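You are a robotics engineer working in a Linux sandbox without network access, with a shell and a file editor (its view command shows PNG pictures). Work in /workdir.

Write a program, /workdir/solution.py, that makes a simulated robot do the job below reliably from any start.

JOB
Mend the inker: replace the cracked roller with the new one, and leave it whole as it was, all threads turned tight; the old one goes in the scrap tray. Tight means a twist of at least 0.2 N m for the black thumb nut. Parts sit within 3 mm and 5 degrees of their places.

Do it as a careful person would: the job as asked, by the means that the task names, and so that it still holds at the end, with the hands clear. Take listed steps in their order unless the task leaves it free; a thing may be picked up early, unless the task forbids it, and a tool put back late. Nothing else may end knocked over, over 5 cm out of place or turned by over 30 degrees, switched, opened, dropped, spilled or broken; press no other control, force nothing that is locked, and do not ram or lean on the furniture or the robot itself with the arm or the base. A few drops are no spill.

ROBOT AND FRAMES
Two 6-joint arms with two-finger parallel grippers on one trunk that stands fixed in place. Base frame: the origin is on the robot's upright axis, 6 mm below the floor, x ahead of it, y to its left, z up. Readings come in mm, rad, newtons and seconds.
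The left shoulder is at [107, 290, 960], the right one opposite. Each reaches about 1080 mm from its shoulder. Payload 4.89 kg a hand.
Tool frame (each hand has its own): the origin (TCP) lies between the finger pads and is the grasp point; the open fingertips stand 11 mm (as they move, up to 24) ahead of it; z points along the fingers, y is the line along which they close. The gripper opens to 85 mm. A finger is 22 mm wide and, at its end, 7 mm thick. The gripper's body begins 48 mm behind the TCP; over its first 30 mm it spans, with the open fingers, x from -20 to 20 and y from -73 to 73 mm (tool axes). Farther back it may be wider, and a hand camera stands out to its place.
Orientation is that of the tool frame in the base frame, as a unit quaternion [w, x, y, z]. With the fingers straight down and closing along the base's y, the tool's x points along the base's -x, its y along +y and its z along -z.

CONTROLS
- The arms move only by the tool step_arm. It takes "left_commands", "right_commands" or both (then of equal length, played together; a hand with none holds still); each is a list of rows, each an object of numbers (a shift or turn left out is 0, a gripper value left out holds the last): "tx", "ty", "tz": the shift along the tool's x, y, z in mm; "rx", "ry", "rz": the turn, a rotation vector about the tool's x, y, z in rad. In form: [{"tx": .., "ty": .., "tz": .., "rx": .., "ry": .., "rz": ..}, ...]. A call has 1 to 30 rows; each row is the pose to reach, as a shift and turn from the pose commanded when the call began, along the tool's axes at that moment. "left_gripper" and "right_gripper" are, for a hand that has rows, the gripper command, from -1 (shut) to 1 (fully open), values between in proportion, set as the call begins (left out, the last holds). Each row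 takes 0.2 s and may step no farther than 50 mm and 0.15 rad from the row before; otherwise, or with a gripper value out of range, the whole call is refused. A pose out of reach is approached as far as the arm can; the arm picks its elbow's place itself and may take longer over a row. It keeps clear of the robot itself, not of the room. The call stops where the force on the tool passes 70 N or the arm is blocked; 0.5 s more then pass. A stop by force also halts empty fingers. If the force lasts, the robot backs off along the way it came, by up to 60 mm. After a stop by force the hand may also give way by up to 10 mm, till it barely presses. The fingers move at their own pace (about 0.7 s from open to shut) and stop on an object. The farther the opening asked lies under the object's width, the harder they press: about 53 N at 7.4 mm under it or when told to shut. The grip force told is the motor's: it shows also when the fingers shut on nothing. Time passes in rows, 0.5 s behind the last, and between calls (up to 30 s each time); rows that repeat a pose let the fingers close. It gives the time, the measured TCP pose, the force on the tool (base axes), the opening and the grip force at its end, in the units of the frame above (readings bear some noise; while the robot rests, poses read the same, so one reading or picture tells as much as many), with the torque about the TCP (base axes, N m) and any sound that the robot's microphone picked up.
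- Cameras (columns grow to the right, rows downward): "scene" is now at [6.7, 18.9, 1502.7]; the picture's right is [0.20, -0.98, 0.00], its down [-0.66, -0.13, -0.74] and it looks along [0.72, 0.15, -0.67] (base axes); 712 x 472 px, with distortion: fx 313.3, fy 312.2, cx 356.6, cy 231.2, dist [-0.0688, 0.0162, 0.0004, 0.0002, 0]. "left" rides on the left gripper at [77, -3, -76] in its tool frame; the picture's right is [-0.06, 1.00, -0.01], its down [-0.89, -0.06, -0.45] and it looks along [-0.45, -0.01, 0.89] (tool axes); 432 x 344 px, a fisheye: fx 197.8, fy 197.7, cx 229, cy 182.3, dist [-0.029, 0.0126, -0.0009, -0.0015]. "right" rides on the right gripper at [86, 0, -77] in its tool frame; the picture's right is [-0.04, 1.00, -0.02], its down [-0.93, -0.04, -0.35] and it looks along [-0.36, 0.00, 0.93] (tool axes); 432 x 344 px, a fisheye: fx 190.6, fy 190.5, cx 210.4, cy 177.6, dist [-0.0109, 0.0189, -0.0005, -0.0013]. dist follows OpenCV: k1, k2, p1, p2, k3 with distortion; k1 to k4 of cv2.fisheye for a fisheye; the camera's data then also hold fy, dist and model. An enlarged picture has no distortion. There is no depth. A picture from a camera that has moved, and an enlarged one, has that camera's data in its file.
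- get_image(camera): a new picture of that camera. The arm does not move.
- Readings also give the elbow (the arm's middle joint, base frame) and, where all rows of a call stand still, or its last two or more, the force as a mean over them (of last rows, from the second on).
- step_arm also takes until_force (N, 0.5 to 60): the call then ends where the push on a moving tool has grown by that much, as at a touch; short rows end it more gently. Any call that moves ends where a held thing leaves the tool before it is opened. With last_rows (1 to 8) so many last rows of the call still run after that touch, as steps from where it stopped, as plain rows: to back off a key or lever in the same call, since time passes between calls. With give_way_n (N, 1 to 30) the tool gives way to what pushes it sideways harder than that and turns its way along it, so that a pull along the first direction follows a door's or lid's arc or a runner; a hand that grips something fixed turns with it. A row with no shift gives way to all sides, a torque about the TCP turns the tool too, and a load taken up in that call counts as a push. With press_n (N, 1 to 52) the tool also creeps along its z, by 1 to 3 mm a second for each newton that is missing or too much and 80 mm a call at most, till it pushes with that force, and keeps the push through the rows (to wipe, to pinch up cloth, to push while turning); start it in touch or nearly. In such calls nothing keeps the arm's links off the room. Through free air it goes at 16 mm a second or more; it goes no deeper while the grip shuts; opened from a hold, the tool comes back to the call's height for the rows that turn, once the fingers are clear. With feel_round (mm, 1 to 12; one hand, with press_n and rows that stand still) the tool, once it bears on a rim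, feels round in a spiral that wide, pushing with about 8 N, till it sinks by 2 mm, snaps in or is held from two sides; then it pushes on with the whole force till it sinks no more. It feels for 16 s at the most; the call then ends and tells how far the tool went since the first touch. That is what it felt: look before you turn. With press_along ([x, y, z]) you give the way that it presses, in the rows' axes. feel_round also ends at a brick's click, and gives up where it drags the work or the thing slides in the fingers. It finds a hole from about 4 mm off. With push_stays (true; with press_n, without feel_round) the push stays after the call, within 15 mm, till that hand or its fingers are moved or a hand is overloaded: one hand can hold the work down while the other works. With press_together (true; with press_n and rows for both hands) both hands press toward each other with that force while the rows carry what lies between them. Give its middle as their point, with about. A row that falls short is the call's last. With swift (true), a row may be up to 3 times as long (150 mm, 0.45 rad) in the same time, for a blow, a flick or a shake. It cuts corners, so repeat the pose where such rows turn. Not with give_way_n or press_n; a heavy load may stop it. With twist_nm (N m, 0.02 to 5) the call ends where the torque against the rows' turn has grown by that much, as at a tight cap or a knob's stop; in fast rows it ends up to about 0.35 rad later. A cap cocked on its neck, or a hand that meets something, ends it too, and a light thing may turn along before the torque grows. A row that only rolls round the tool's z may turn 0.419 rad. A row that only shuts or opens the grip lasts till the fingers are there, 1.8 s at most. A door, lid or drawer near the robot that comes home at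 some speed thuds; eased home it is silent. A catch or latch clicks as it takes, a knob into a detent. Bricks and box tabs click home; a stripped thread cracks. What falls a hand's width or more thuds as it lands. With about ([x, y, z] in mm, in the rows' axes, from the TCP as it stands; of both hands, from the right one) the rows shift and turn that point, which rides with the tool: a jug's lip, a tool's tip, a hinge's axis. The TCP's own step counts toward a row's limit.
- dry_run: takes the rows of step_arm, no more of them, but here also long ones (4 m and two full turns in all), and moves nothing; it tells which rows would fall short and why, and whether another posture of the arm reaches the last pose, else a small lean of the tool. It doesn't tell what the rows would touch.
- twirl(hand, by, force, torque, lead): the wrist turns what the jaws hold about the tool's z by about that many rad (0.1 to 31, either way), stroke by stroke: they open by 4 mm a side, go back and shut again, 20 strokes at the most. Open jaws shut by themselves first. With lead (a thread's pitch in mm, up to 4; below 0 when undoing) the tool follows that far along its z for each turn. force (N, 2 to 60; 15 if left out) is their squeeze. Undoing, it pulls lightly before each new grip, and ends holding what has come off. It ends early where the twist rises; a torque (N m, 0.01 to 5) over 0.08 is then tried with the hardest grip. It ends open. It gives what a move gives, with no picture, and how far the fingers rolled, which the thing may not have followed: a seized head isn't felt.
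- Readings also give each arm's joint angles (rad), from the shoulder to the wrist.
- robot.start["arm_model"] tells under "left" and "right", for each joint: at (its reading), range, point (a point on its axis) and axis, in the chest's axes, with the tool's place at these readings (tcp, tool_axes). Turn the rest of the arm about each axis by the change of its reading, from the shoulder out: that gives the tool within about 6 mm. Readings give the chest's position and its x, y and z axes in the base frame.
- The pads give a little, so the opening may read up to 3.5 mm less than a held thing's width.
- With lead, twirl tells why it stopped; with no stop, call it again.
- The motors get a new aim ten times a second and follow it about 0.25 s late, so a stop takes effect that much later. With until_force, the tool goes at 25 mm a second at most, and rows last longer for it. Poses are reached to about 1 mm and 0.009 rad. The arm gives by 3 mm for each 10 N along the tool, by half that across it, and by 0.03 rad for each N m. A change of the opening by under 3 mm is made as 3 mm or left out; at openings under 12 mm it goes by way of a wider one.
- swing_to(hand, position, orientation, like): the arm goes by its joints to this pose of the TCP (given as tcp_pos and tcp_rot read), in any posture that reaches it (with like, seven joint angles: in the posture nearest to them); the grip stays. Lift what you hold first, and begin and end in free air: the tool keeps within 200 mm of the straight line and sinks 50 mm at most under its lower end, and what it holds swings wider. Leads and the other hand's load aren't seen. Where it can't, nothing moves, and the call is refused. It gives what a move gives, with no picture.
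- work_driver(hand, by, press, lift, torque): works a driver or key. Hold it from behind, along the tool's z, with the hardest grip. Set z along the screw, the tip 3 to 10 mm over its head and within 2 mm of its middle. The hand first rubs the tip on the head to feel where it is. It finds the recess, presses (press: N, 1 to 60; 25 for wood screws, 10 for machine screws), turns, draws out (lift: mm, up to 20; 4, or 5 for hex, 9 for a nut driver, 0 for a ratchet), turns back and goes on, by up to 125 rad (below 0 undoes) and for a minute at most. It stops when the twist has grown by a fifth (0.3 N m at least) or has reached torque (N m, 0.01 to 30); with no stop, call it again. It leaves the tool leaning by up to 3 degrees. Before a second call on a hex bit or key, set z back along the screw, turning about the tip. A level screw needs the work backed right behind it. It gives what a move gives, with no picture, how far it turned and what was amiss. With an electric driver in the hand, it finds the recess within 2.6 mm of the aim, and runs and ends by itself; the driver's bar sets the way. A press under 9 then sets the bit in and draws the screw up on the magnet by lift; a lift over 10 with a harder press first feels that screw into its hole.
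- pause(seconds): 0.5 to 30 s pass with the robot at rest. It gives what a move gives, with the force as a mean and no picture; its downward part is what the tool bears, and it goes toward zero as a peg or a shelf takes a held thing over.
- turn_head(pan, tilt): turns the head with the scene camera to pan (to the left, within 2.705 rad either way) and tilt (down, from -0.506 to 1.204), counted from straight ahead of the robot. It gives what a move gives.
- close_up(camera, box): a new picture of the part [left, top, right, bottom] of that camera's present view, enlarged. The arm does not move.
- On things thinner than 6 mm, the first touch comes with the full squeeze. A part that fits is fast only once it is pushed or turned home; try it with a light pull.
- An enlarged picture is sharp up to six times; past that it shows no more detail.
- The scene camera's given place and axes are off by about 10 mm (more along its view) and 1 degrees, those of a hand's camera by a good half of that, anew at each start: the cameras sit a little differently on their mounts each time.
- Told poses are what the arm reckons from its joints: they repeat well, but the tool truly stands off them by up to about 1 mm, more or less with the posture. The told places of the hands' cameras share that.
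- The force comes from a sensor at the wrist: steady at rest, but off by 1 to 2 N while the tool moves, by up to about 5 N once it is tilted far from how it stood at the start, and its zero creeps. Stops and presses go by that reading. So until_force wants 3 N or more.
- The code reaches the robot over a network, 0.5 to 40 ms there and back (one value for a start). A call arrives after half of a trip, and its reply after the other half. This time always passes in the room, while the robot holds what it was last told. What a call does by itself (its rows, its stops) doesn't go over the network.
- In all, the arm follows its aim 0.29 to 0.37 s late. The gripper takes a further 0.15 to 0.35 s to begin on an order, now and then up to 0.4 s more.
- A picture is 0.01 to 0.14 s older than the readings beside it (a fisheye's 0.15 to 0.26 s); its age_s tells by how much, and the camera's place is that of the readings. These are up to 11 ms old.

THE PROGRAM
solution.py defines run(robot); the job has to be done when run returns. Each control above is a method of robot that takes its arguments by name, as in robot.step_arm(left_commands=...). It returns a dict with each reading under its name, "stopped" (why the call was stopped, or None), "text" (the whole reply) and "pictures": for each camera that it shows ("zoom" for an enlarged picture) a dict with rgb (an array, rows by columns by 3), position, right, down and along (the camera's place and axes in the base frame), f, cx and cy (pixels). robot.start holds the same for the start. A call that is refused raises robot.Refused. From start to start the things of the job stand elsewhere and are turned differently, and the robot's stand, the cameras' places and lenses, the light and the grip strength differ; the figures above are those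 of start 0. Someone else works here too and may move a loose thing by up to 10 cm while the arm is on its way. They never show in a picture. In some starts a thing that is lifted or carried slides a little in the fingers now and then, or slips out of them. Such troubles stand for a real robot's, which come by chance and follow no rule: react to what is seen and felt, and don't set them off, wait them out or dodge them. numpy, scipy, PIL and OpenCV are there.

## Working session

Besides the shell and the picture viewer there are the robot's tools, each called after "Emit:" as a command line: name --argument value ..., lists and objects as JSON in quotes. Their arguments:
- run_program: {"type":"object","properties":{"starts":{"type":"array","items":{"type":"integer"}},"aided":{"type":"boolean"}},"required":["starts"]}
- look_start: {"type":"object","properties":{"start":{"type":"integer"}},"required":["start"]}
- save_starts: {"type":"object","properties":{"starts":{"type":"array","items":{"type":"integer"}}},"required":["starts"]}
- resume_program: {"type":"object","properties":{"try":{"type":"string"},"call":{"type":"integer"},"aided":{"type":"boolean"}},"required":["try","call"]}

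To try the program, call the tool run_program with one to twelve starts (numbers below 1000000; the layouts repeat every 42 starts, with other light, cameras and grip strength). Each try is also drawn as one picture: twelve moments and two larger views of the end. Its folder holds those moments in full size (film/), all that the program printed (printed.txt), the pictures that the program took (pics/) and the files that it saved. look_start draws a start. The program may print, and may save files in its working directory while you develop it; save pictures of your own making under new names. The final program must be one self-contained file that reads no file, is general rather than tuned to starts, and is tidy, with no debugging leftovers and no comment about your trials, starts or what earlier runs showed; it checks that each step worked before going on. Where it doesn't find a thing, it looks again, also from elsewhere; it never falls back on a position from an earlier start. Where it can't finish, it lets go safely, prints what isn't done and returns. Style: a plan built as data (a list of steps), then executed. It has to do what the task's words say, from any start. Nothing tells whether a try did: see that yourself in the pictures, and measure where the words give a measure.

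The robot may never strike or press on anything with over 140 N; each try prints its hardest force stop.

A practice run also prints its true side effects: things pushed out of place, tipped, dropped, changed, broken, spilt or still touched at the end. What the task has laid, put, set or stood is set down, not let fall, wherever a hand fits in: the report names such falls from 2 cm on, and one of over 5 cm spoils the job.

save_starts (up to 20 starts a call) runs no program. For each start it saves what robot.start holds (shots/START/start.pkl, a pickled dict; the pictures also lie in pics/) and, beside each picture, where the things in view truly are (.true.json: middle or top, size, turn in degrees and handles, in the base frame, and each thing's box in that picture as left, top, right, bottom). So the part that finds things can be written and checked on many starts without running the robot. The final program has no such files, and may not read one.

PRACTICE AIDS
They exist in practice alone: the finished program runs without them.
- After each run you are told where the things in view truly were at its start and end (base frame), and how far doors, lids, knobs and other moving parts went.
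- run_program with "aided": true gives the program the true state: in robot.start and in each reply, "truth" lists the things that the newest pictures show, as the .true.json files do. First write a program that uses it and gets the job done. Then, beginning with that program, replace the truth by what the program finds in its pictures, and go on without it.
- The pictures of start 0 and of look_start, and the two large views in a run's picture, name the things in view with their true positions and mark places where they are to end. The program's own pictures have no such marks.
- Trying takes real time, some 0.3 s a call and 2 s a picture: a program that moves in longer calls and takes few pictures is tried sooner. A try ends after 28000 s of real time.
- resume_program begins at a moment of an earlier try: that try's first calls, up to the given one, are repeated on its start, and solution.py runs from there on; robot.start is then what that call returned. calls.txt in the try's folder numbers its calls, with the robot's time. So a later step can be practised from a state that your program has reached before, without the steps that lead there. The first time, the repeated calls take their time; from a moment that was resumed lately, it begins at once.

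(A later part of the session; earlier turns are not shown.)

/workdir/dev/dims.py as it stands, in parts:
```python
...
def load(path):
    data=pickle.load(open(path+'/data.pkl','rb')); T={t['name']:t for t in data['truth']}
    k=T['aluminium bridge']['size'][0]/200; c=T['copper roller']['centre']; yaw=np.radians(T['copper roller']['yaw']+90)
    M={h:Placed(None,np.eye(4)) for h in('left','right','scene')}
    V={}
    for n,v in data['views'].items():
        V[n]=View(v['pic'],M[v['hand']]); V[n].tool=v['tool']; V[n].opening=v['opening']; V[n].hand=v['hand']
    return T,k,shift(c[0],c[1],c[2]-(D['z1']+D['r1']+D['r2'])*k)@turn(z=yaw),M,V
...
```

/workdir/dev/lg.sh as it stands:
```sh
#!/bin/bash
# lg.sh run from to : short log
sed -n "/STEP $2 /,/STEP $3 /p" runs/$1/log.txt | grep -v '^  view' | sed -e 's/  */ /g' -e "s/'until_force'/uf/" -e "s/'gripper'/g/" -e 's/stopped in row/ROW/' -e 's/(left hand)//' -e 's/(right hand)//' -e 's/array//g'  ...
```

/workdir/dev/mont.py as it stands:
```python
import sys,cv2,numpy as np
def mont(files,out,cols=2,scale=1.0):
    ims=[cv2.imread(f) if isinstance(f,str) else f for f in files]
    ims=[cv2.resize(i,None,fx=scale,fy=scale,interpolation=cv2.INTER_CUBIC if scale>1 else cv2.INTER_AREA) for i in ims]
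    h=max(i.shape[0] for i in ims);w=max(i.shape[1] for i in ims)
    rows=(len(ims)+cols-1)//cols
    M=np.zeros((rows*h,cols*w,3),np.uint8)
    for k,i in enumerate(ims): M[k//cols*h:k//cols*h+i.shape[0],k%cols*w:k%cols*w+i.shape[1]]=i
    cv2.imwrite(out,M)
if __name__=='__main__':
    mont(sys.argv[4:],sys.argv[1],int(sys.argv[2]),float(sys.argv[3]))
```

Emit:
run_program --starts '[34,38,1,3,4,5,6,7]' --aided true

```text
start 34: the program ran to its end; ended at 624 s after 351 calls; force stops 0; side effects: none; picture: runs/016_start34/film.png
truly, at the start (base frame, mm): cream rider roller middle [805.0, -101.0, 888.0], turned -92.0 degrees; copper roller middle [805.0, -101.0, 853.0], turned -92.0 degrees; new roller middle [789.0, -400.0, 769.0], turned -92.0 degrees; aluminium bridge middle [805.0, -101.0, 909.0], turned -92.0 degrees; black thumb nut middle [808.0, -4.0, 928.0], turned -92.0 degrees; black thumb nut middle [802.0, -197.0, 928.0], turned -92.0 degrees; cracked roller middle [805.0, -101.0, 810.0], turned -92.0 degrees; scrap tray inside top [866.0, 205.0, 735.0], turned -97.0 degrees
truly, at the end (base frame, mm): cream rider roller middle [625.0, -396.0, 769.0], turned -91.0 degrees; copper roller middle [705.0, -399.0, 769.0], turned -91.0 degrees; new roller middle [789.0, -400.0, 769.0], turned -92.0 degrees; aluminium bridge middle [610.0, -96.0, 741.0], turned -92.0 degrees; black thumb nut middle [686.0, -38.0, 738.0], turned 69.0 degrees; black thumb nut middle [684.0, -158.0, 738.0], turned 37.0 degrees; cracked roller middle [726.0, 307.0, 754.0], turned -92.0 degrees; scrap tray inside top [866.0, 205.0, 735.0], turned -97.0 degrees
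Mishap: the hand finds no room for the cracked roller.
Mishap: the hand finds no room for the cracked roller.
Mishap: the cracked roller did not stay in its place.
Mishap: no hand has room to move the cracked roller.
Mishap: no hand has room to move the cracked roller.
Mishap: no hand has room to move the cracked roller.
Stopped: the cracked roller could not be moved. Not done: cracked roller to tray; new roller to inker; copper roller to inker; cream roller to inker; bridge to inker; left nut to inker; right nut to inker

start 38: the program ran to its end; ended at 772 s after 463 calls; force stops 0; side effects: none; picture: runs/016_start38/film.png
truly, at the start (base frame, mm): cream rider roller middle [855.0, 117.0, 887.0], turned -78.0 degrees; copper roller middle [855.0, 117.0, 855.0], turned -78.0 degrees; new roller middle [908.0, -179.0, 776.0], turned -78.0 degrees; aluminium bridge middle [855.0, 117.0, 906.0], turned -78.0 degrees; black thumb nut middle [837.0, 205.0, 924.0], turned -78.0 degrees; black thumb nut middle [874.0, 29.0, 924.0], turned -78.0 degrees; cracked roller middle [855.0, 117.0, 815.0], turned -78.0 degrees; scrap tray inside top [814.0, 430.0, 744.0], turned -78.0 degrees; tall can with yellow ink middle [672.0, 122.0, 816.0], turned -98.0 degrees
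truly, at the end (base frame, mm): cream rider roller middle [759.0, -211.0, 776.0], turned -78.0 degrees; copper roller middle [831.0, -195.0, 776.0], turned -78.0 degrees; new roller middle [908.0, -179.0, 776.0], turned -78.0 degrees; aluminium bridge middle [643.0, 471.0, 751.0], turned -78.0 degrees; black thumb nut middle [704.0, 330.0, 748.0], turned -38.0 degrees; black thumb nut middle [631.0, 315.0, 748.0], turned 54.0 degrees; cracked roller middle [982.0, 375.0, 762.0], turned -78.0 degrees; scrap tray inside top [814.0, 430.0, 744.0], turned -78.0 degrees
Mishap: the hand finds no room for the cracked roller.
Mishap: the hand finds no room for the cracked roller.
Mishap: the cracked roller does not go down.
Mishap: the hand finds no room for the cracked roller.
Mishap: the hand finds no room for the cracked roller.
Mishap: the hand finds no room for the cracked roller.
Stopped: the cracked roller could not be moved. Not done: cracked roller to tray; new roller to inker; copper roller to inker; cream roller to inker; bridge to inker; left nut to inker; right nut to inker

start 1: the program ran to its end; ended at 650 s after 457 calls; force stops 0; side effects: none; picture: runs/016_start1/film.png
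truly, at the start (base frame, mm): cream rider roller middle [813.0, -71.0, 875.0], turned -89.0 degrees; copper roller middle [813.0, -71.0, 844.0], turned -89.0 degrees; new roller middle [806.0, -371.0, 769.0], turned -89.0 degrees; aluminium bridge middle [813.0, -71.0, 894.0], turned -89.0 degrees; black thumb nut middle [812.0, 16.0, 911.0], turned -89.0 degrees; black thumb nut middle [815.0, -157.0, 911.0], turned -89.0 degrees; cracked roller middle [813.0, -71.0, 806.0], turned -89.0 degrees; scrap tray inside top [835.0, 228.0, 738.0], turned -108.0 degrees; vacuum flask middle [687.0, 501.0, 867.0], turned -168.0 degrees
truly, at the end (base frame, mm): cream rider roller middle [659.0, -373.0, 769.0], turned -89.0 degrees; copper roller middle [733.0, -371.0, 769.0], turned -89.0 degrees; new roller middle [806.0, -371.0, 769.0], turned -89.0 degrees; aluminium bridge middle [619.0, -74.0, 744.0], turned -89.0 degrees; black thumb nut middle [694.0, -28.0, 741.0], turned 51.0 degrees; black thumb nut middle [694.0, -118.0, 741.0], turned 41.0 degrees; cracked roller middle [677.0, 152.0, 755.0], turned -89.0 degrees; scrap tray inside top [835.0, 228.0, 738.0], turned -108.0 degrees; vacuum flask middle [687.0, 501.0, 867.0], turned -168.0 degrees
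Mishap: the hand finds no room for the cracked roller.
Mishap: the hand finds no room for the cracked roller.
Mishap: the hand finds no room for the cracked roller.
Mishap: the hand finds no room for the cracked roller.
Mishap: the hand finds no room for the cracked roller.
Mishap: the hand finds no room for the cracked roller.
Stopped: the cracked roller could not be moved. Not done: cracked roller to tray; new roller to inker; copper roller to inker; cream roller to inker; bridge to inker; left nut to inker; right nut to inker

start 3: the program ran to its end; ended at 683 s after 477 calls; force stops 0; side effects: none; picture: runs/016_start3/film.png
truly, at the start (base frame, mm): cream rider roller middle [777.0, -109.0, 881.0], turned -101.0 degrees; copper roller middle [777.0, -109.0, 851.0], turned -101.0 degrees; new roller middle [702.0, -400.0, 777.0], turned -101.0 degrees; aluminium bridge middle [777.0, -109.0, 899.0], turned -101.0 degrees; black thumb nut middle [793.0, -26.0, 916.0], turned -101.0 degrees; black thumb nut middle [760.0, -192.0, 916.0], turned -101.0 degrees; cracked roller middle [777.0, -109.0, 813.0], turned -101.0 degrees; scrap tray inside top [877.0, 193.0, 747.0], turned -119.0 degrees
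truly, at the end (base frame, mm): cream rider roller middle [563.0, -372.0, 777.0], turned -101.0 degrees; copper roller middle [634.0, -386.0, 777.0], turned -102.0 degrees; new roller middle [702.0, -400.0, 777.0], turned -101.0 degrees; aluminium bridge middle [586.0, -70.0, 752.0], turned -102.0 degrees; black thumb nut middle [668.0, -42.0, 750.0], turned -52.0 degrees; black thumb nut middle [651.0, -129.0, 750.0], turned -40.0 degrees; cracked roller middle [684.0, 122.0, 763.0], turned -101.0 degrees; scrap tray inside top [877.0, 193.0, 747.0], turned -119.0 degrees; spray bottle middle [568.0, -624.0, 878.0], turned -130.0 degrees
Mishap: the hand finds no room for the cracked roller.
Mishap: the hand finds no room for the cracked roller.
Mishap: the hand finds no room for the cracked roller.
Mishap: the hand finds no room for the cracked roller.
Mishap: the hand finds no room for the cracked roller.
Mishap: the hand finds no room for the cracked roller.
Stopped: the cracked roller could not be moved. Not done: cracked roller to tray; new roller to inker; copper roller to inker; cream roller to inker; bridge to inker; left nut to inker; right nut to inker

start 4: the program ran to its end; ended at 745 s after 397 calls; force stops 0; side effects: none; picture: runs/016_start4/film.png
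truly, at the start (base frame, mm): cream rider roller middle [834.0, 14.0, 893.0], turned -92.0 degrees; copper roller middle [834.0, 14.0, 860.0], turned -92.0 degrees; new roller middle [817.0, -286.0, 780.0], turned -92.0 degrees; aluminium bridge middle [834.0, 14.0, 912.0], turned -92.0 degrees; black thumb nut middle [837.0, 106.0, 930.0], turned -92.0 degrees; black thumb nut middle [831.0, -78.0, 930.0], turned -92.0 degrees; cracked roller middle [834.0, 14.0, 819.0], turned -92.0 degrees; scrap tray inside top [894.0, 320.0, 746.0], turned -90.0 degrees
truly, at the end (base frame, mm): cream rider roller middle [656.0, -282.0, 779.0], turned -92.0 degrees; copper roller middle [737.0, -283.0, 779.0], turned -92.0 degrees; new roller middle [817.0, -286.0, 780.0], turned -92.0 degrees; aluminium bridge middle [639.0, 20.0, 753.0], turned -92.0 degrees; black thumb nut middle [716.0, 78.0, 750.0], turned -1.0 degrees; black thumb nut middle [712.0, -41.0, 750.0], turned 73.0 degrees; cracked roller middle [665.0, 275.0, 765.0], turned -92.0 degrees; scrap tray inside top [894.0, 320.0, 746.0], turned -90.0 degrees
Mishap: the left arm stopped in row 6 (left hand): the held thing left the tool; the commanded pose is now the measured one.
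Mishap: the hand finds no room for the cracked roller.
Mishap: the hand finds no room for the cracked roller.
Mishap: the cracked roller did not stay in its place.
Mishap: no hand has room to move the cracked roller.
Mishap: no hand has room to move the cracked roller.
Mishap: no hand has room to move the cracked roller.
Stopped: the cracked roller could not be moved. Not done: cracked roller to tray; new roller to inker; copper roller to inker; cream roller to inker; bridge to inker; left nut to inker; right nut to inker

start 5: the program ran to its end; ended at 1007 s after 531 calls; force stops 0; side effects: none; picture: runs/016_start5/film.png
truly, at the start (base frame, mm): cream rider roller middle [811.0, -10.0, 881.0], turned -104.0 degrees; copper roller middle [811.0, -10.0, 848.0], turned -104.0 degrees; new roller middle [724.0, -297.0, 769.0], turned -104.0 degrees; aluminium bridge middle [811.0, -10.0, 900.0], turned -104.0 degrees; black thumb nut middle [832.0, 78.0, 918.0], turned -104.0 degrees; black thumb nut middle [789.0, -98.0, 918.0], turned -104.0 degrees; cracked roller middle [811.0, -10.0, 808.0], turned -104.0 degrees; scrap tray inside top [916.0, 283.0, 737.0], turned -113.0 degrees
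truly, at the end (base frame, mm): cream rider roller middle [811.0, -9.0, 880.0], turned 76.0 degrees; copper roller middle [810.0, -9.0, 848.0], turned -104.0 degrees; new roller middle [811.0, -9.0, 808.0], turned -104.0 degrees; aluminium bridge middle [811.0, -10.0, 900.0], turned -104.0 degrees; black thumb nut middle [832.0, 78.0, 918.0], turned 31.0 degrees; black thumb nut middle [789.0, -98.0, 918.0], turned -92.0 degrees; cracked roller middle [916.0, 282.0, 759.0], turned -113.0 degrees; scrap tray inside top [916.0, 283.0, 737.0], turned -113.0 degrees
Mishap: the left arm stopped in row 30 (left hand): the held thing left the tool; the commanded pose is now the measured one.
Mishap: the hand finds no room for the cracked roller.
Mishap: the hand finds no room for the cracked roller.
Mishap: the right arm stopped in row 12 (right hand): the held thing left the tool; the commanded pose is now the measured one.
Mishap: the right arm stopped in row 7 (right hand): the held thing left the tool; the commanded pose is now the measured one.
The inker is mended.

start 6: the program ran to its end; ended at 715 s after 482 calls; force stops 0; side effects: none; picture: runs/016_start6/film.png
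truly, at the start (base frame, mm): cream rider roller middle [785.0, -17.0, 873.0], turned -92.0 degrees; copper roller middle [785.0, -17.0, 842.0], turned -92.0 degrees; new roller middle [763.0, -316.0, 766.0], turned -92.0 degrees; aluminium bridge middle [785.0, -17.0, 891.0], turned -92.0 degrees; black thumb nut middle [788.0, 70.0, 908.0], turned -92.0 degrees; black thumb nut middle [782.0, -104.0, 908.0], turned -92.0 degrees; cracked roller middle [785.0, -17.0, 803.0], turned -92.0 degrees; scrap tray inside top [837.0, 302.0, 736.0], turned -82.0 degrees; scrap tray middle [837.0, 302.0, 753.0], turned -82.0 degrees
truly, at the end (base frame, mm): cream rider roller middle [613.0, -311.0, 766.0], turned -92.0 degrees; copper roller middle [689.0, -314.0, 766.0], turned -92.0 degrees; new roller middle [763.0, -316.0, 766.0], turned -92.0 degrees; aluminium bridge middle [590.0, -10.0, 742.0], turned -92.0 degrees; black thumb nut middle [667.0, 32.0, 739.0], turned 43.0 degrees; black thumb nut middle [667.0, -59.0, 739.0], turned 73.0 degrees; cracked roller middle [671.0, 166.0, 753.0], turned -92.0 degrees; scrap tray inside top [837.0, 302.0, 736.0], turned -82.0 degrees
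Mishap: the right arm stopped in row 10 (right hand): the held thing left the tool; the commanded pose is now the measured one.
Mishap: the hand finds no room for the cracked roller.
Mishap: the hand finds no room for the cracked roller.
Mishap: the hand finds no room for the cracked roller.
Mishap: the hand finds no room for the cracked roller.
Mishap: the hand finds no room for the cracked roller.
Mishap: the hand finds no room for the cracked roller.
Stopped: the cracked roller could not be moved. Not done: cracked roller to tray; new roller to inker; copper roller to inker; cream roller to inker; bridge to inker; left nut to inker; right nut to inker

start 7: the program ran to its end; ended at 822 s after 388 calls; force stops 0; side effects: none; picture: runs/016_start7/film.png
truly, at the start (base frame, mm): cream rider roller middle [804.0, 14.0, 887.0], turned -90.0 degrees; copper roller middle [804.0, 14.0, 856.0], turned -90.0 degrees; new roller middle [795.0, -286.0, 781.0], turned -90.0 degrees; aluminium bridge middle [804.0, 14.0, 906.0], turned -90.0 degrees; black thumb nut middle [804.0, 100.0, 923.0], turned -90.0 degrees; black thumb nut middle [805.0, -72.0, 923.0], turned -90.0 degrees; cracked roller middle [804.0, 14.0, 818.0], turned -90.0 degrees; scrap tray inside top [818.0, 321.0, 751.0], turned -82.0 degrees
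truly, at the end (base frame, mm): cream rider roller middle [805.0, 13.0, 887.0], turned -90.0 degrees; copper roller middle [805.0, 14.0, 856.0], turned -89.0 degrees; new roller middle [804.0, 14.0, 818.0], turned -89.0 degrees; aluminium bridge middle [804.0, 14.0, 906.0], turned -90.0 degrees; black thumb nut middle [804.0, 100.0, 923.0], turned 135.0 degrees; black thumb nut middle [805.0, -72.0, 923.0], turned 128.0 degrees; cracked roller middle [817.0, 323.0, 772.0], turned -82.0 degrees; scrap tray inside top [818.0, 321.0, 751.0], turned -82.0 degrees; tall can with yellow ink middle [651.0, -529.0, 822.0], turned -103.0 degrees
The inker is mended.
```

```bash
cd /workdir; for s in 34 38 1 3 4 5 6 7; do echo $s $(grep -m1 '^tray' runs/016_start$s/log.txt | cut -c1-80) $(grep -m3 'tray red' runs/016_start$s/log.txt | cut -c11-46); done; for s in 4 5 6; do echo == $s; grep -E 'STEP|left the tool.*thud|left the tool;.*one $|patches|examine|second|found' runs/016_start$s/log.txt | sed 's/  */ /g; s/array//g; s/err.*stopped in//' | cut -c1-210 | grep -B1 -v STEP | grep -v '^--'; done; grep -h twist runs/016_start[57]/log.txt
```

```text
34 tray [867.76 205.3 728.96] -7.619581453147805 [124.64 237.39] 0.7 7703 [867.76 205.3 728.96] tru 0.74 6937 [858.34 205.22 728.96] tr 0.71 7816 [866.41 205.68 728.96] tr
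38 tray [814.35 430.37 740.39] 11.969412185506165 [110. 230.] 0.57 5862 [814.35 430.37 740.39] tr 0.54 5612 [814.35 430.37 740.39] tr 0.51 5464 [814.35 430.37 740.39] tr
1 tray [835.11 230.19 732.87] -17.381171701714138 [120.17 216.62] 0.29 9173 [835.11 230.19 732.87] tr 0.25 8648 [836.39 228.97 732.87] tr 0.26 8647 [834.1 229.34 732.87] tr
3 tray [876.82 192.92 742.6 ] -28.537519022195628 [123.88 250.71] 0.74 12930 [876.82 192.92 742.6 ] t 0.75 12341 [877.22 195.05 742.6 ] t 0.74 12674 [879.7 194.01 742.6 ] t
4 tray [893.85 319.74 741.02] -1.8462447423274633 [120. 215.] 0.79 5363 [893.85 319.74 741.02] tr 0.61 5136 [893.85 319.74 741.02] tr 0.63 4506 [893.85 319.74 741.02] tr
5 tray [917.6 282.51 732.81] -23.347251441713773 [117.55 218.65] 0.46 9461 [917.6 282.51 732.81] tr 0.43 7982 [917.31 284.48 732.81] tr 0.43 8004 [917.72 284.3 732.81] tr
6 tray [840.4 301.99 730.07] 8.797539783070299 [115.07 239.97] 0.14 10781 [840.4 301.99 730.07] t 0.09 9740 [838.05 303.18 730.07] tr 0.15 10307 [836.6 302.98 730.07] t
7 tray [817.6 323.76 745.81] 8.269597749853226 [119.8 251.09] 0.92 14828 [817.6 323.76 745.81] t
== 4
STEP 2 bridge aside calls 154 wall 368 cpu 14
 #162 326.2 l 7 {'until_force': 25} [833.6 14.9 966.9]  row 6 (left hand): the held thing left the tool; the commanded pose is now the measured one 
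 examine [833.97 14.01 911.1 ] 0.81 [834.13 14.17 917.41] [-1.01 0.4 -1.95] truth [834.0, 14.0, 912.0] yaw -2.0 tilt 0
 second [0.82, 0.58] [834.49 13.8 916.12] [-0.04 -1.89 -1.68]
 found bridge 0.69 [834.49 13.8 916.12] [-0.04 -1.89 -1.68] 22.19676824726406
STEP 5 cracked roller tray calls 222 wall 498 cpu 25
 patches scene [(([661., 275.]), 10275.0), (([612., 21.]), 3075.0), (([856., -12.]), 750.0), (([ 719., -290.]), 3225.0), (([ 640., -287.]), 3025.0), (([680., -41.]), 475.0)] truth [665.0, 275.0, 765.0] yaw -2.0
 examine [660.91 274.52 745.02] 0.37 [661.57 274.57 767.23] [ 2.17 -0.03 -2.87] truth [665.0, 275.0, 765.0] yaw -2.0 tilt 39
 second [0.3, 0.39] [662.87 273.84 764.3 ] [-2.19 0.07 -5.27]
 examine [611.75 21.1 745.02] 0.23 [627.86 48.61 767.3 ] [-0.23 0.01 -2.03] truth [665.0, 275.0, 765.0] yaw -2.0 tilt 39
 examine [855.66 -11.7 745.02] 0.42 [798.81 8.22 765.49] [-0.32 -0.02 -0.68] truth [665.0, 275.0, 765.0] yaw -2.0 tilt 39
 second [0.17, 0.51] [800.67 10.09 754.36] [-0.63 0.06 -1.54]
 patches left [(([673., 277.]), 8525.0), (([640., 133.]), 200.0), (([ 701., -310.]), 3800.0), (([835., 272.]), 100.0), (([ 774., -292.]), 900.0), (([1218., -328.]), 3475.0)] truth [665.0, 275.0, 765.0] yaw -2.0
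 examine [ 701.15 -309.85 745.02] 0.74 [ 692.91 -285.6 771.92] [ 0.2 -0.03 -1.59] truth [665.0, 275.0, 765.0] yaw -2.0 tilt 39
 second [0.24, 0.45] [ 693.44 -276.84 777.3 ] [ 1.98 -0.04 -3.28]
 found cracked roller 0.63 [ 693.44 -276.84 777.3 ] [ 1.98 -0.04 -3.28] 0.0
 patches scene [(([ 719., -290.]), 3225.0), (([ 640., -288.]), 2950.0), (([612., 21.]), 3200.0), (([659., 275.]), 10075.0), (([856., -9.]), 900.0), (([680., -39.]), 425.0)] truth [665.0, 275.0, 765.0] yaw -2.0 
 examine [ 719.12 -289.94 745.02] 0.66 [ 649.68 -282.29 771.65] [ 0.73 0.02 -2.3 ] truth [665.0, 275.0, 765.0] yaw -2.0 tilt 39
 second [0.56, 0.32] [ 649.57 -282.44 772.26] [ 0.43 0.05 -1.86]
 examine [ 639.65 -287.53 745.02] 0.7 [ 696. -282.07 769.96] [-3.15 0.03 -2.73] truth [665.0, 275.0, 765.0] yaw -2.0 tilt 39
 second [0.68, 0.3] [ 695.59 -282.2 770.36] [-4.22 0.03 -3.22]
 examine [611.83 21.18 745.02] 0.22 [627.44 48.67 767.57] [-0.67 0.01 -2.12] truth [665.0, 275.0, 765.0] yaw -2.0 tilt 39
 patches left [(([ 701., -312.]), 3200.0), (([ 637., -292.]), 400.0), (([671., 277.]), 8400.0), (([ 774., -372.]), 200.0), (([1221., -339.]), 1650.0), (([ 600., -579.]), 225.0)] truth [665.0, 275.0, 765.0] yaw 
 examine [670.5 276.53 745.02] 0.38 [664.66 275.13 765.32] [ 0.53 0.01 -1.87] truth [665.0, 275.0, 765.0] yaw -2.0 tilt 39
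 second [0.35, 0.58] [665.42 273.39 763.06] [-1.09 0.05 -1.98]
 patches right [(([ 701., -280.]), 4575.0), (([ 636., -270.]), 1100.0), (([665., 52.]), 1100.0), (([669., 280.]), 11100.0), (([ 774., -227.]), 100.0), (([1144., -674.]), 925.0)] truth [665.0, 275.0, 765.0] yaw 
 examine [664.95 52.05 745.02] 0.24 [651.24 53.63 768.77] [ 3.96 -0.06 -2.51] truth [665.0, 275.0, 765.0] yaw -2.0 tilt 39
 examine [ 891.21 -288.28 761.02] 0.74 [ 816.56 -285.09 780.1 ] [-0.49 -0.06 -1.59] truth [665.0, 275.0, 765.0] yaw -2.0 tilt 39
 second [0.71, 0.8] [ 816.78 -285.19 780.34] [-0.32 -0.07 -1.91]
 found cracked roller 0.73 [ 816.78 -285.19 780.34] [-0.32 -0.07 -1.91] 0.0
 patches scene [(([ 719., -290.]), 3225.0), (([ 640., -288.]), 2975.0), (([612., 21.]), 3125.0), (([856., -12.]), 850.0), (([660., 275.]), 10075.0), (([680., -39.]), 450.0)] truth [665.0, 275.0, 765.0] yaw -2.0
 examine [ 719.12 -289.94 745.02] 0.68 [ 696. -285.13 774.11] [-3.39 0.03 -1.86] truth [665.0, 275.0, 765.0] yaw -2.0 tilt 39
 second [0.3, 0.63] [ 696.19 -276.91 780.69] [-3.62 0.06 -2.34]
 found cracked roller 0.66 [ 696.19 -276.91 780.69] [-3.62 0.06 -2.34] 0.0
== 5
STEP 0 left nut aside calls 46 wall 66 cpu 10
 #85 160.2 l 30 {} [709.1 77. 898.9]  row 30 (left hand): the held thing left the tool; the commanded pose is now the measured one ['heard: thud']
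 patches scene [(([701., 76.]), 1675.0)] truth [707.0, 78.0, 740.0] yaw 144.0 tilt 0
 examine [700.71 76.05 736.81] 0.93 [706.63 78.53 746.28] [-1.77 1.18 46.1 ] truth [707.0, 78.0, 740.0] yaw 144.0 tilt 0
 second [0.8, 0.79] [706.29 77.99 741.65] [ 1.29 0.82 46.06]
 found left nut 0.86 [706.29 77.99 741.65] [ 1.29 0.82 46.06] 0.0
STEP 8 cream roller inker calls 353 wall 663 cpu 29
 #360 627.5 r 20 {} [ 692.4 -134.3 982.4]  row 12 (right hand): the held thing left the tool; the commanded pose is now the measured one ['heard: thud']
 patches scene [(([ 697., -293.]), 3700.0), (([683., -46.]), 8875.0), (([594., 33.]), 2200.0), (([971., 262.]), 3975.0), (([667., 72.]), 450.0), (([942., 376.]), 375.0)] truth [706.0, -46.0, 747.0] yaw 175.0 ti
 examine [ 696.84 -293.23 736.81] 0.35 [ 635.04 -353.69 751.33] [ 0.84 -0.98 -102.89] truth [706.0, -46.0, 747.0] yaw 175.0 tilt 45
 examine [683.48 -45.84 736.81] 0.76 [706.21 -46.61 746.5 ] [ 2.26 -0.11 -3.87] truth [706.0, -46.0, 747.0] yaw 175.0 tilt 45
 second [0.7, 0.81] [705.86 -46.3 748.15] [-0.1 -0.03 -4.52]
 found cream roller 0.78 [705.86 -46.3 748.15] [-0.1 -0.03 -4.52] 0.0
STEP 11 right nut inker calls 458 wall 881 cpu 37
 #466 855.6 r 14 {} [667.8 -36. 978.1]  row 7 (right hand): the held thing left the tool; the commanded pose is now the measured one ['heard: thud']
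 patches scene [(([663., -37.]), 1575.0), (([ 697., -293.]), 3700.0), (([942., 376.]), 325.0), (([871., 246.]), 100.0), (([971., 262.]), 3950.0), (([898., 311.]), 100.0)] truth [832.0, 78.0, 918.0] yaw 121.0 ti
 examine [662.81 -36.85 736.81] 0.92 [668.88 -36.52 745.7 ] [ 3.6 0.01 -93.84] truth [669.0, -36.0, 740.0] yaw 131.0 tilt 0
 second [0.78, 0.72] [669.05 -35.96 740.91] [ 1.75 1.68 -93.81]
 found right nut 0.82 [669.05 -35.96 740.91] [ 1.75 1.68 -93.81] 0.0
== 6
STEP 4 copper roller aside calls 184 wall 429 cpu 16
 #190 381.5 r 10 {'until_force': 25} [784.4 -17.8 921.6]  row 10 (right hand): the held thing left the tool; the commanded pose is now the measured one 
 examine [785.7 -17.47 890.17] 0.68 [785.81 -16.09 843.47] [ 3.19 -0.06 -1.69] truth [784.0, -16.0, 842.0] yaw -2.0 tilt 65
 second [0.65, 0.75] [785.51 -16.54 840.07] [ 0.38 -0.04 -1.74]
 found copper roller 0.71 [785.51 -16.54 840.07] [ 0.38 -0.04 -1.74] 57.81291349017533
  twist 0.6702685310344968 -0.010000354928612457
  twist 0.7599476625519943 -0.020033825632643075
  twist 0.4798005214998453 -2.466627531477173e-05
  twist 0.4199905148628258 0.010000180291234602
```

```bash
cd /workdir && f=""; for s in 34 38 1 3 6 7; do n=$(grep -B1 -m1 'tray red' runs/016_start$s/log.txt | head -1 | awk '{printf "%03d",$2}'); f="$f runs/016_start$s/o$n.jpg"; done; python3 dev/mont.py /tmp/m.png 3 0.5 $f
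```

```text
(no output)
```

View /tmp/m.png

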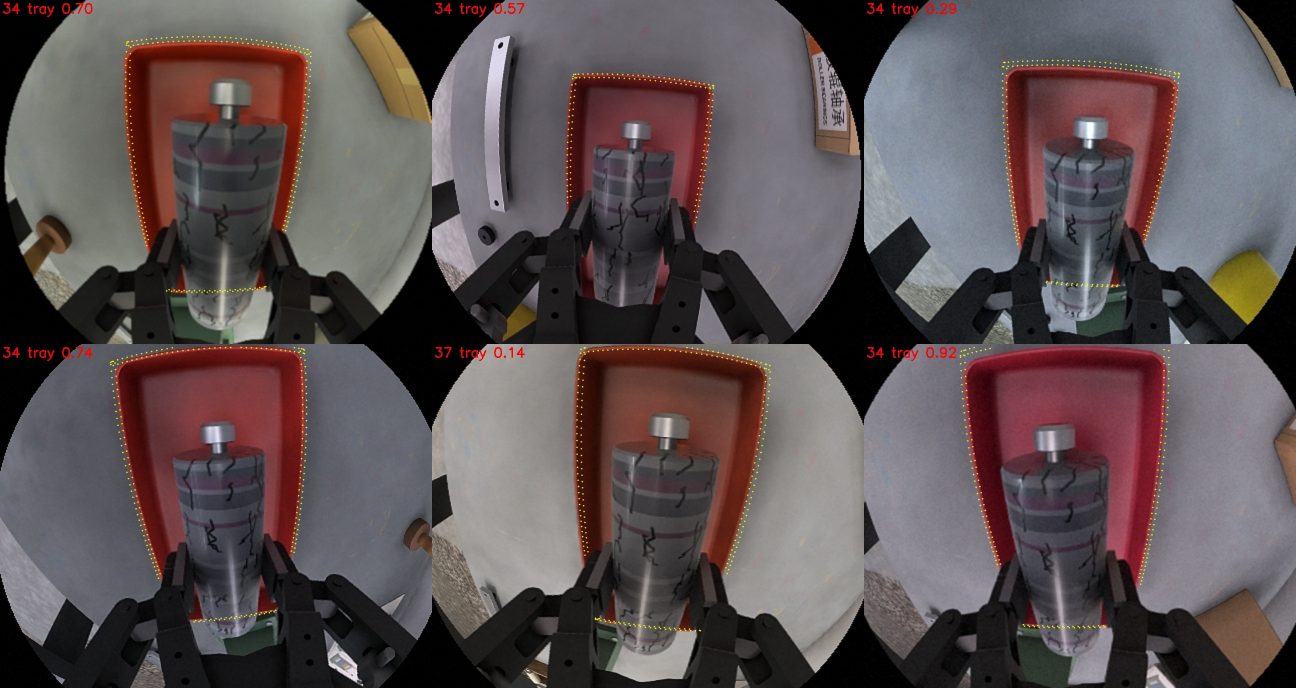

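```bash
cd /workdir && W=170 dev/lg.sh 016_start5 10 11 | grep -B13 twist | sed 's/err.*F/F/'; W=170 dev/lg.sh 016_start7 10 11 | grep -B13 twist | sed 's/err.*F/F/'; cd runs/016_start4; ls c*.png | head -3; n=$(grep -B1 -m1 'examine .660' log.txt | head -1 | awk '{printf "%03d",$2}'); m=$(grep -B1 -m1 'examine . 701' log.txt | head -1 | awk '{printf "%03d",$2}'); cd ../..; python3 - <<EOF
import cv2,pickle,glob,numpy as np
r='runs/016_start4/'
c=sorted(glob.glob(r+'c*.png'))[0]
v=pickle.load(open(c.replace('/c0','/v0').replace('png','pkl'),'rb'))['rgb'][...,::-1]
ims=[v,cv2.imread(c),cv2.imread(r+'o$n.jpg'),cv2.imread(r+'o$m.jpg')]
def f(i):
    s=min(700/i.shape[1],440/i.shape[0]); i=cv2.resize(i,None,fx=s,fy=s); o=np.zeros((442,702,3),np.uint8); o[:i.shape[0],:i.shape[1]]=i; return o
ims=[f(i) for i in ims]; cv2.imwrite('/tmp/m.png',np.vstack([np.hstack(ims[:2]),np.hstack(ims[2:])]))
EOF
```

```text
 #442 799.4 l 1 {} [832.8 78.6 938.7] F [0. 0.7 2.2] M [-0.06 0. -0.01] w 28.1 16.0 
 #443 802.9 l 14 {} [832.6 78.6 937.8] F [0.2 0.6 3. ] M [-0.02 0.02 0.01] w 28.1 15.9 
 #444 807.4 l 17 {g: -0.12} [832.5 78.2 938.7] F [ 0.1 0.3 -0.7] M [-0.04 0.04 0. ] w 37.2 0.0 
 #445 808.4 l 1 {g: -0.39} [832.5 78.4 938.8] F [ 0.1 0.7 -0.2] M [ 0.05 -0.04 0.01] w 27.1 4.9 
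 #446 809.3 l 1 {} [832.5 78.4 938.8] F [-0.1 0.3 1.9] M [ 0.05 -0.04 0.01] w 27.1 4.0 
 #447 813.0 l 14 {} [832.8 78.5 937.7] F [-0.1 0.5 2.9] M [-0.04 -0.03 0.03] w 27.1 15.8 
 #448 817.2 l 17 {g: -0.12} [832.5 78.4 938.9] F [-0.1 0.2 0.2] M [-0.01 -0.01 -0.01] w 37.9 0.0 
 #449 818.5 l 1 {g: -0.39} [832.6 78.3 938.9] F [0. 0.3 0. ] M [-0.01 0.01 -0.02] w 28.1 16.0 
 #450 819.4 l 1 {} [832.6 78.3 938.9] F [0.1 0.2 2.1] M [ 0. 0.02 -0.01] w 28.1 16.5 
 #451 823.5 l 14 {} [832.1 78.5 936.9] F [-0.4 1.8 0.4] M [-0.14 0.04 0.21] w 28.1 15.6 
 #452 827.9 l 17 {g: -0.12} [832.1 78.2 938.1] F [ 0.2 0.1 -0.2] M [-0.01 0.05 -0.01] w 37.6 0.0 
 #453 829.2 l 1 {g: -1.0} [832.4 78.7 938.1] F [0.3 0.6 0.8] M [ 0.77 -0.22 -0.26] w 28.1 59.6 
 #454 830.3 l 2 {} [832.4 78.7 938. ] F [ 0.8 4.7 -0.1] M [ 0.02 -0.07 0.66] w 28.1 59.6 
 twist 0.6702685310344968 -0.010000354928612457
 #321 663.1 l 1 {} [804.3 100.6 942.9] F [-1.5 -2. 1.2] M [-0.02 0.25 -0.02] w 26.0 19.6 
 #322 666.8 l 15 {} [804.5 101. 942. ] F [-2.8 -1. 2.2] M [-0.01 0.19 0.03] w 26.0 20.2 
 #323 671.8 l 18 {g: -0.15} [804.8 101.9 942.6] F [ 1.1 0. -0.6] M [0. 0.16 0. ] w 36.4 0.1 
 #324 673.3 l 1 {g: -0.44} [804.4 100.5 942.5] F [-2.1 -2.6 -0.5] M [ 0.06 0.1 -0.03] w 26.0 19.8 
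 #325 674.2 l 1 {} [804.4 100.5 942.5] F [-2.3 -2.7 1.6] M [ 0.1 0.12 -0.03] w 26.0 19.7 
 #326 677.9 l 15 {} [804.9 100.9 941.3] F [ 1.9 -0.6 2. ] M [-0.1 0.27 0.3 ] w 26.3 21.4 
 #327 682.6 l 18 {g: -0.15} [805. 101.5 942.9] F [ 1.2 0. -0.7] M [0. 0.17 0. ] w 36.4 0.0 
 #328 683.9 l 1 {g: -0.44} [804.2 100.5 943.1] F [ 0.4 -2. -1. ] M [-0.15 0.28 0.03] w 26.3 15.0 
 #329 684.8 l 1 {} [804.2 100.5 943.1] F [-2.5 -1.8 1. ] M [-0.15 0.16 0.02] w 26.3 14.9 
 #330 688.5 l 15 {} [805.1 101. 941.3] F [ 2.4 -1.8 -0.1] M [-0.03 0.2 0.28] w 26.0 15.7 
 #331 693.2 l 18 {g: -0.15} [804.7 101.7 942.5] F [ 0.6 -0.3 -1.3] M [0.05 0.08 0. ] w 36.4 0.1 
 #332 694.7 l 1 {g: -1.0} [804.4 100.6 942.6] F [ 0.1 -2.2 -0.7] M [-0.35 0.21 0.15] w 26.0 70.4 
 #333 695.8 l 2 {} [804.5 100.6 942.6] F [-0.5 -2.6 -0.7] M [-0.42 0.32 0.48] w 26.0 70.7 
 twist 0.4798005214998453 -2.466627531477173e-05
c072.png
c078.png
c081.png
```

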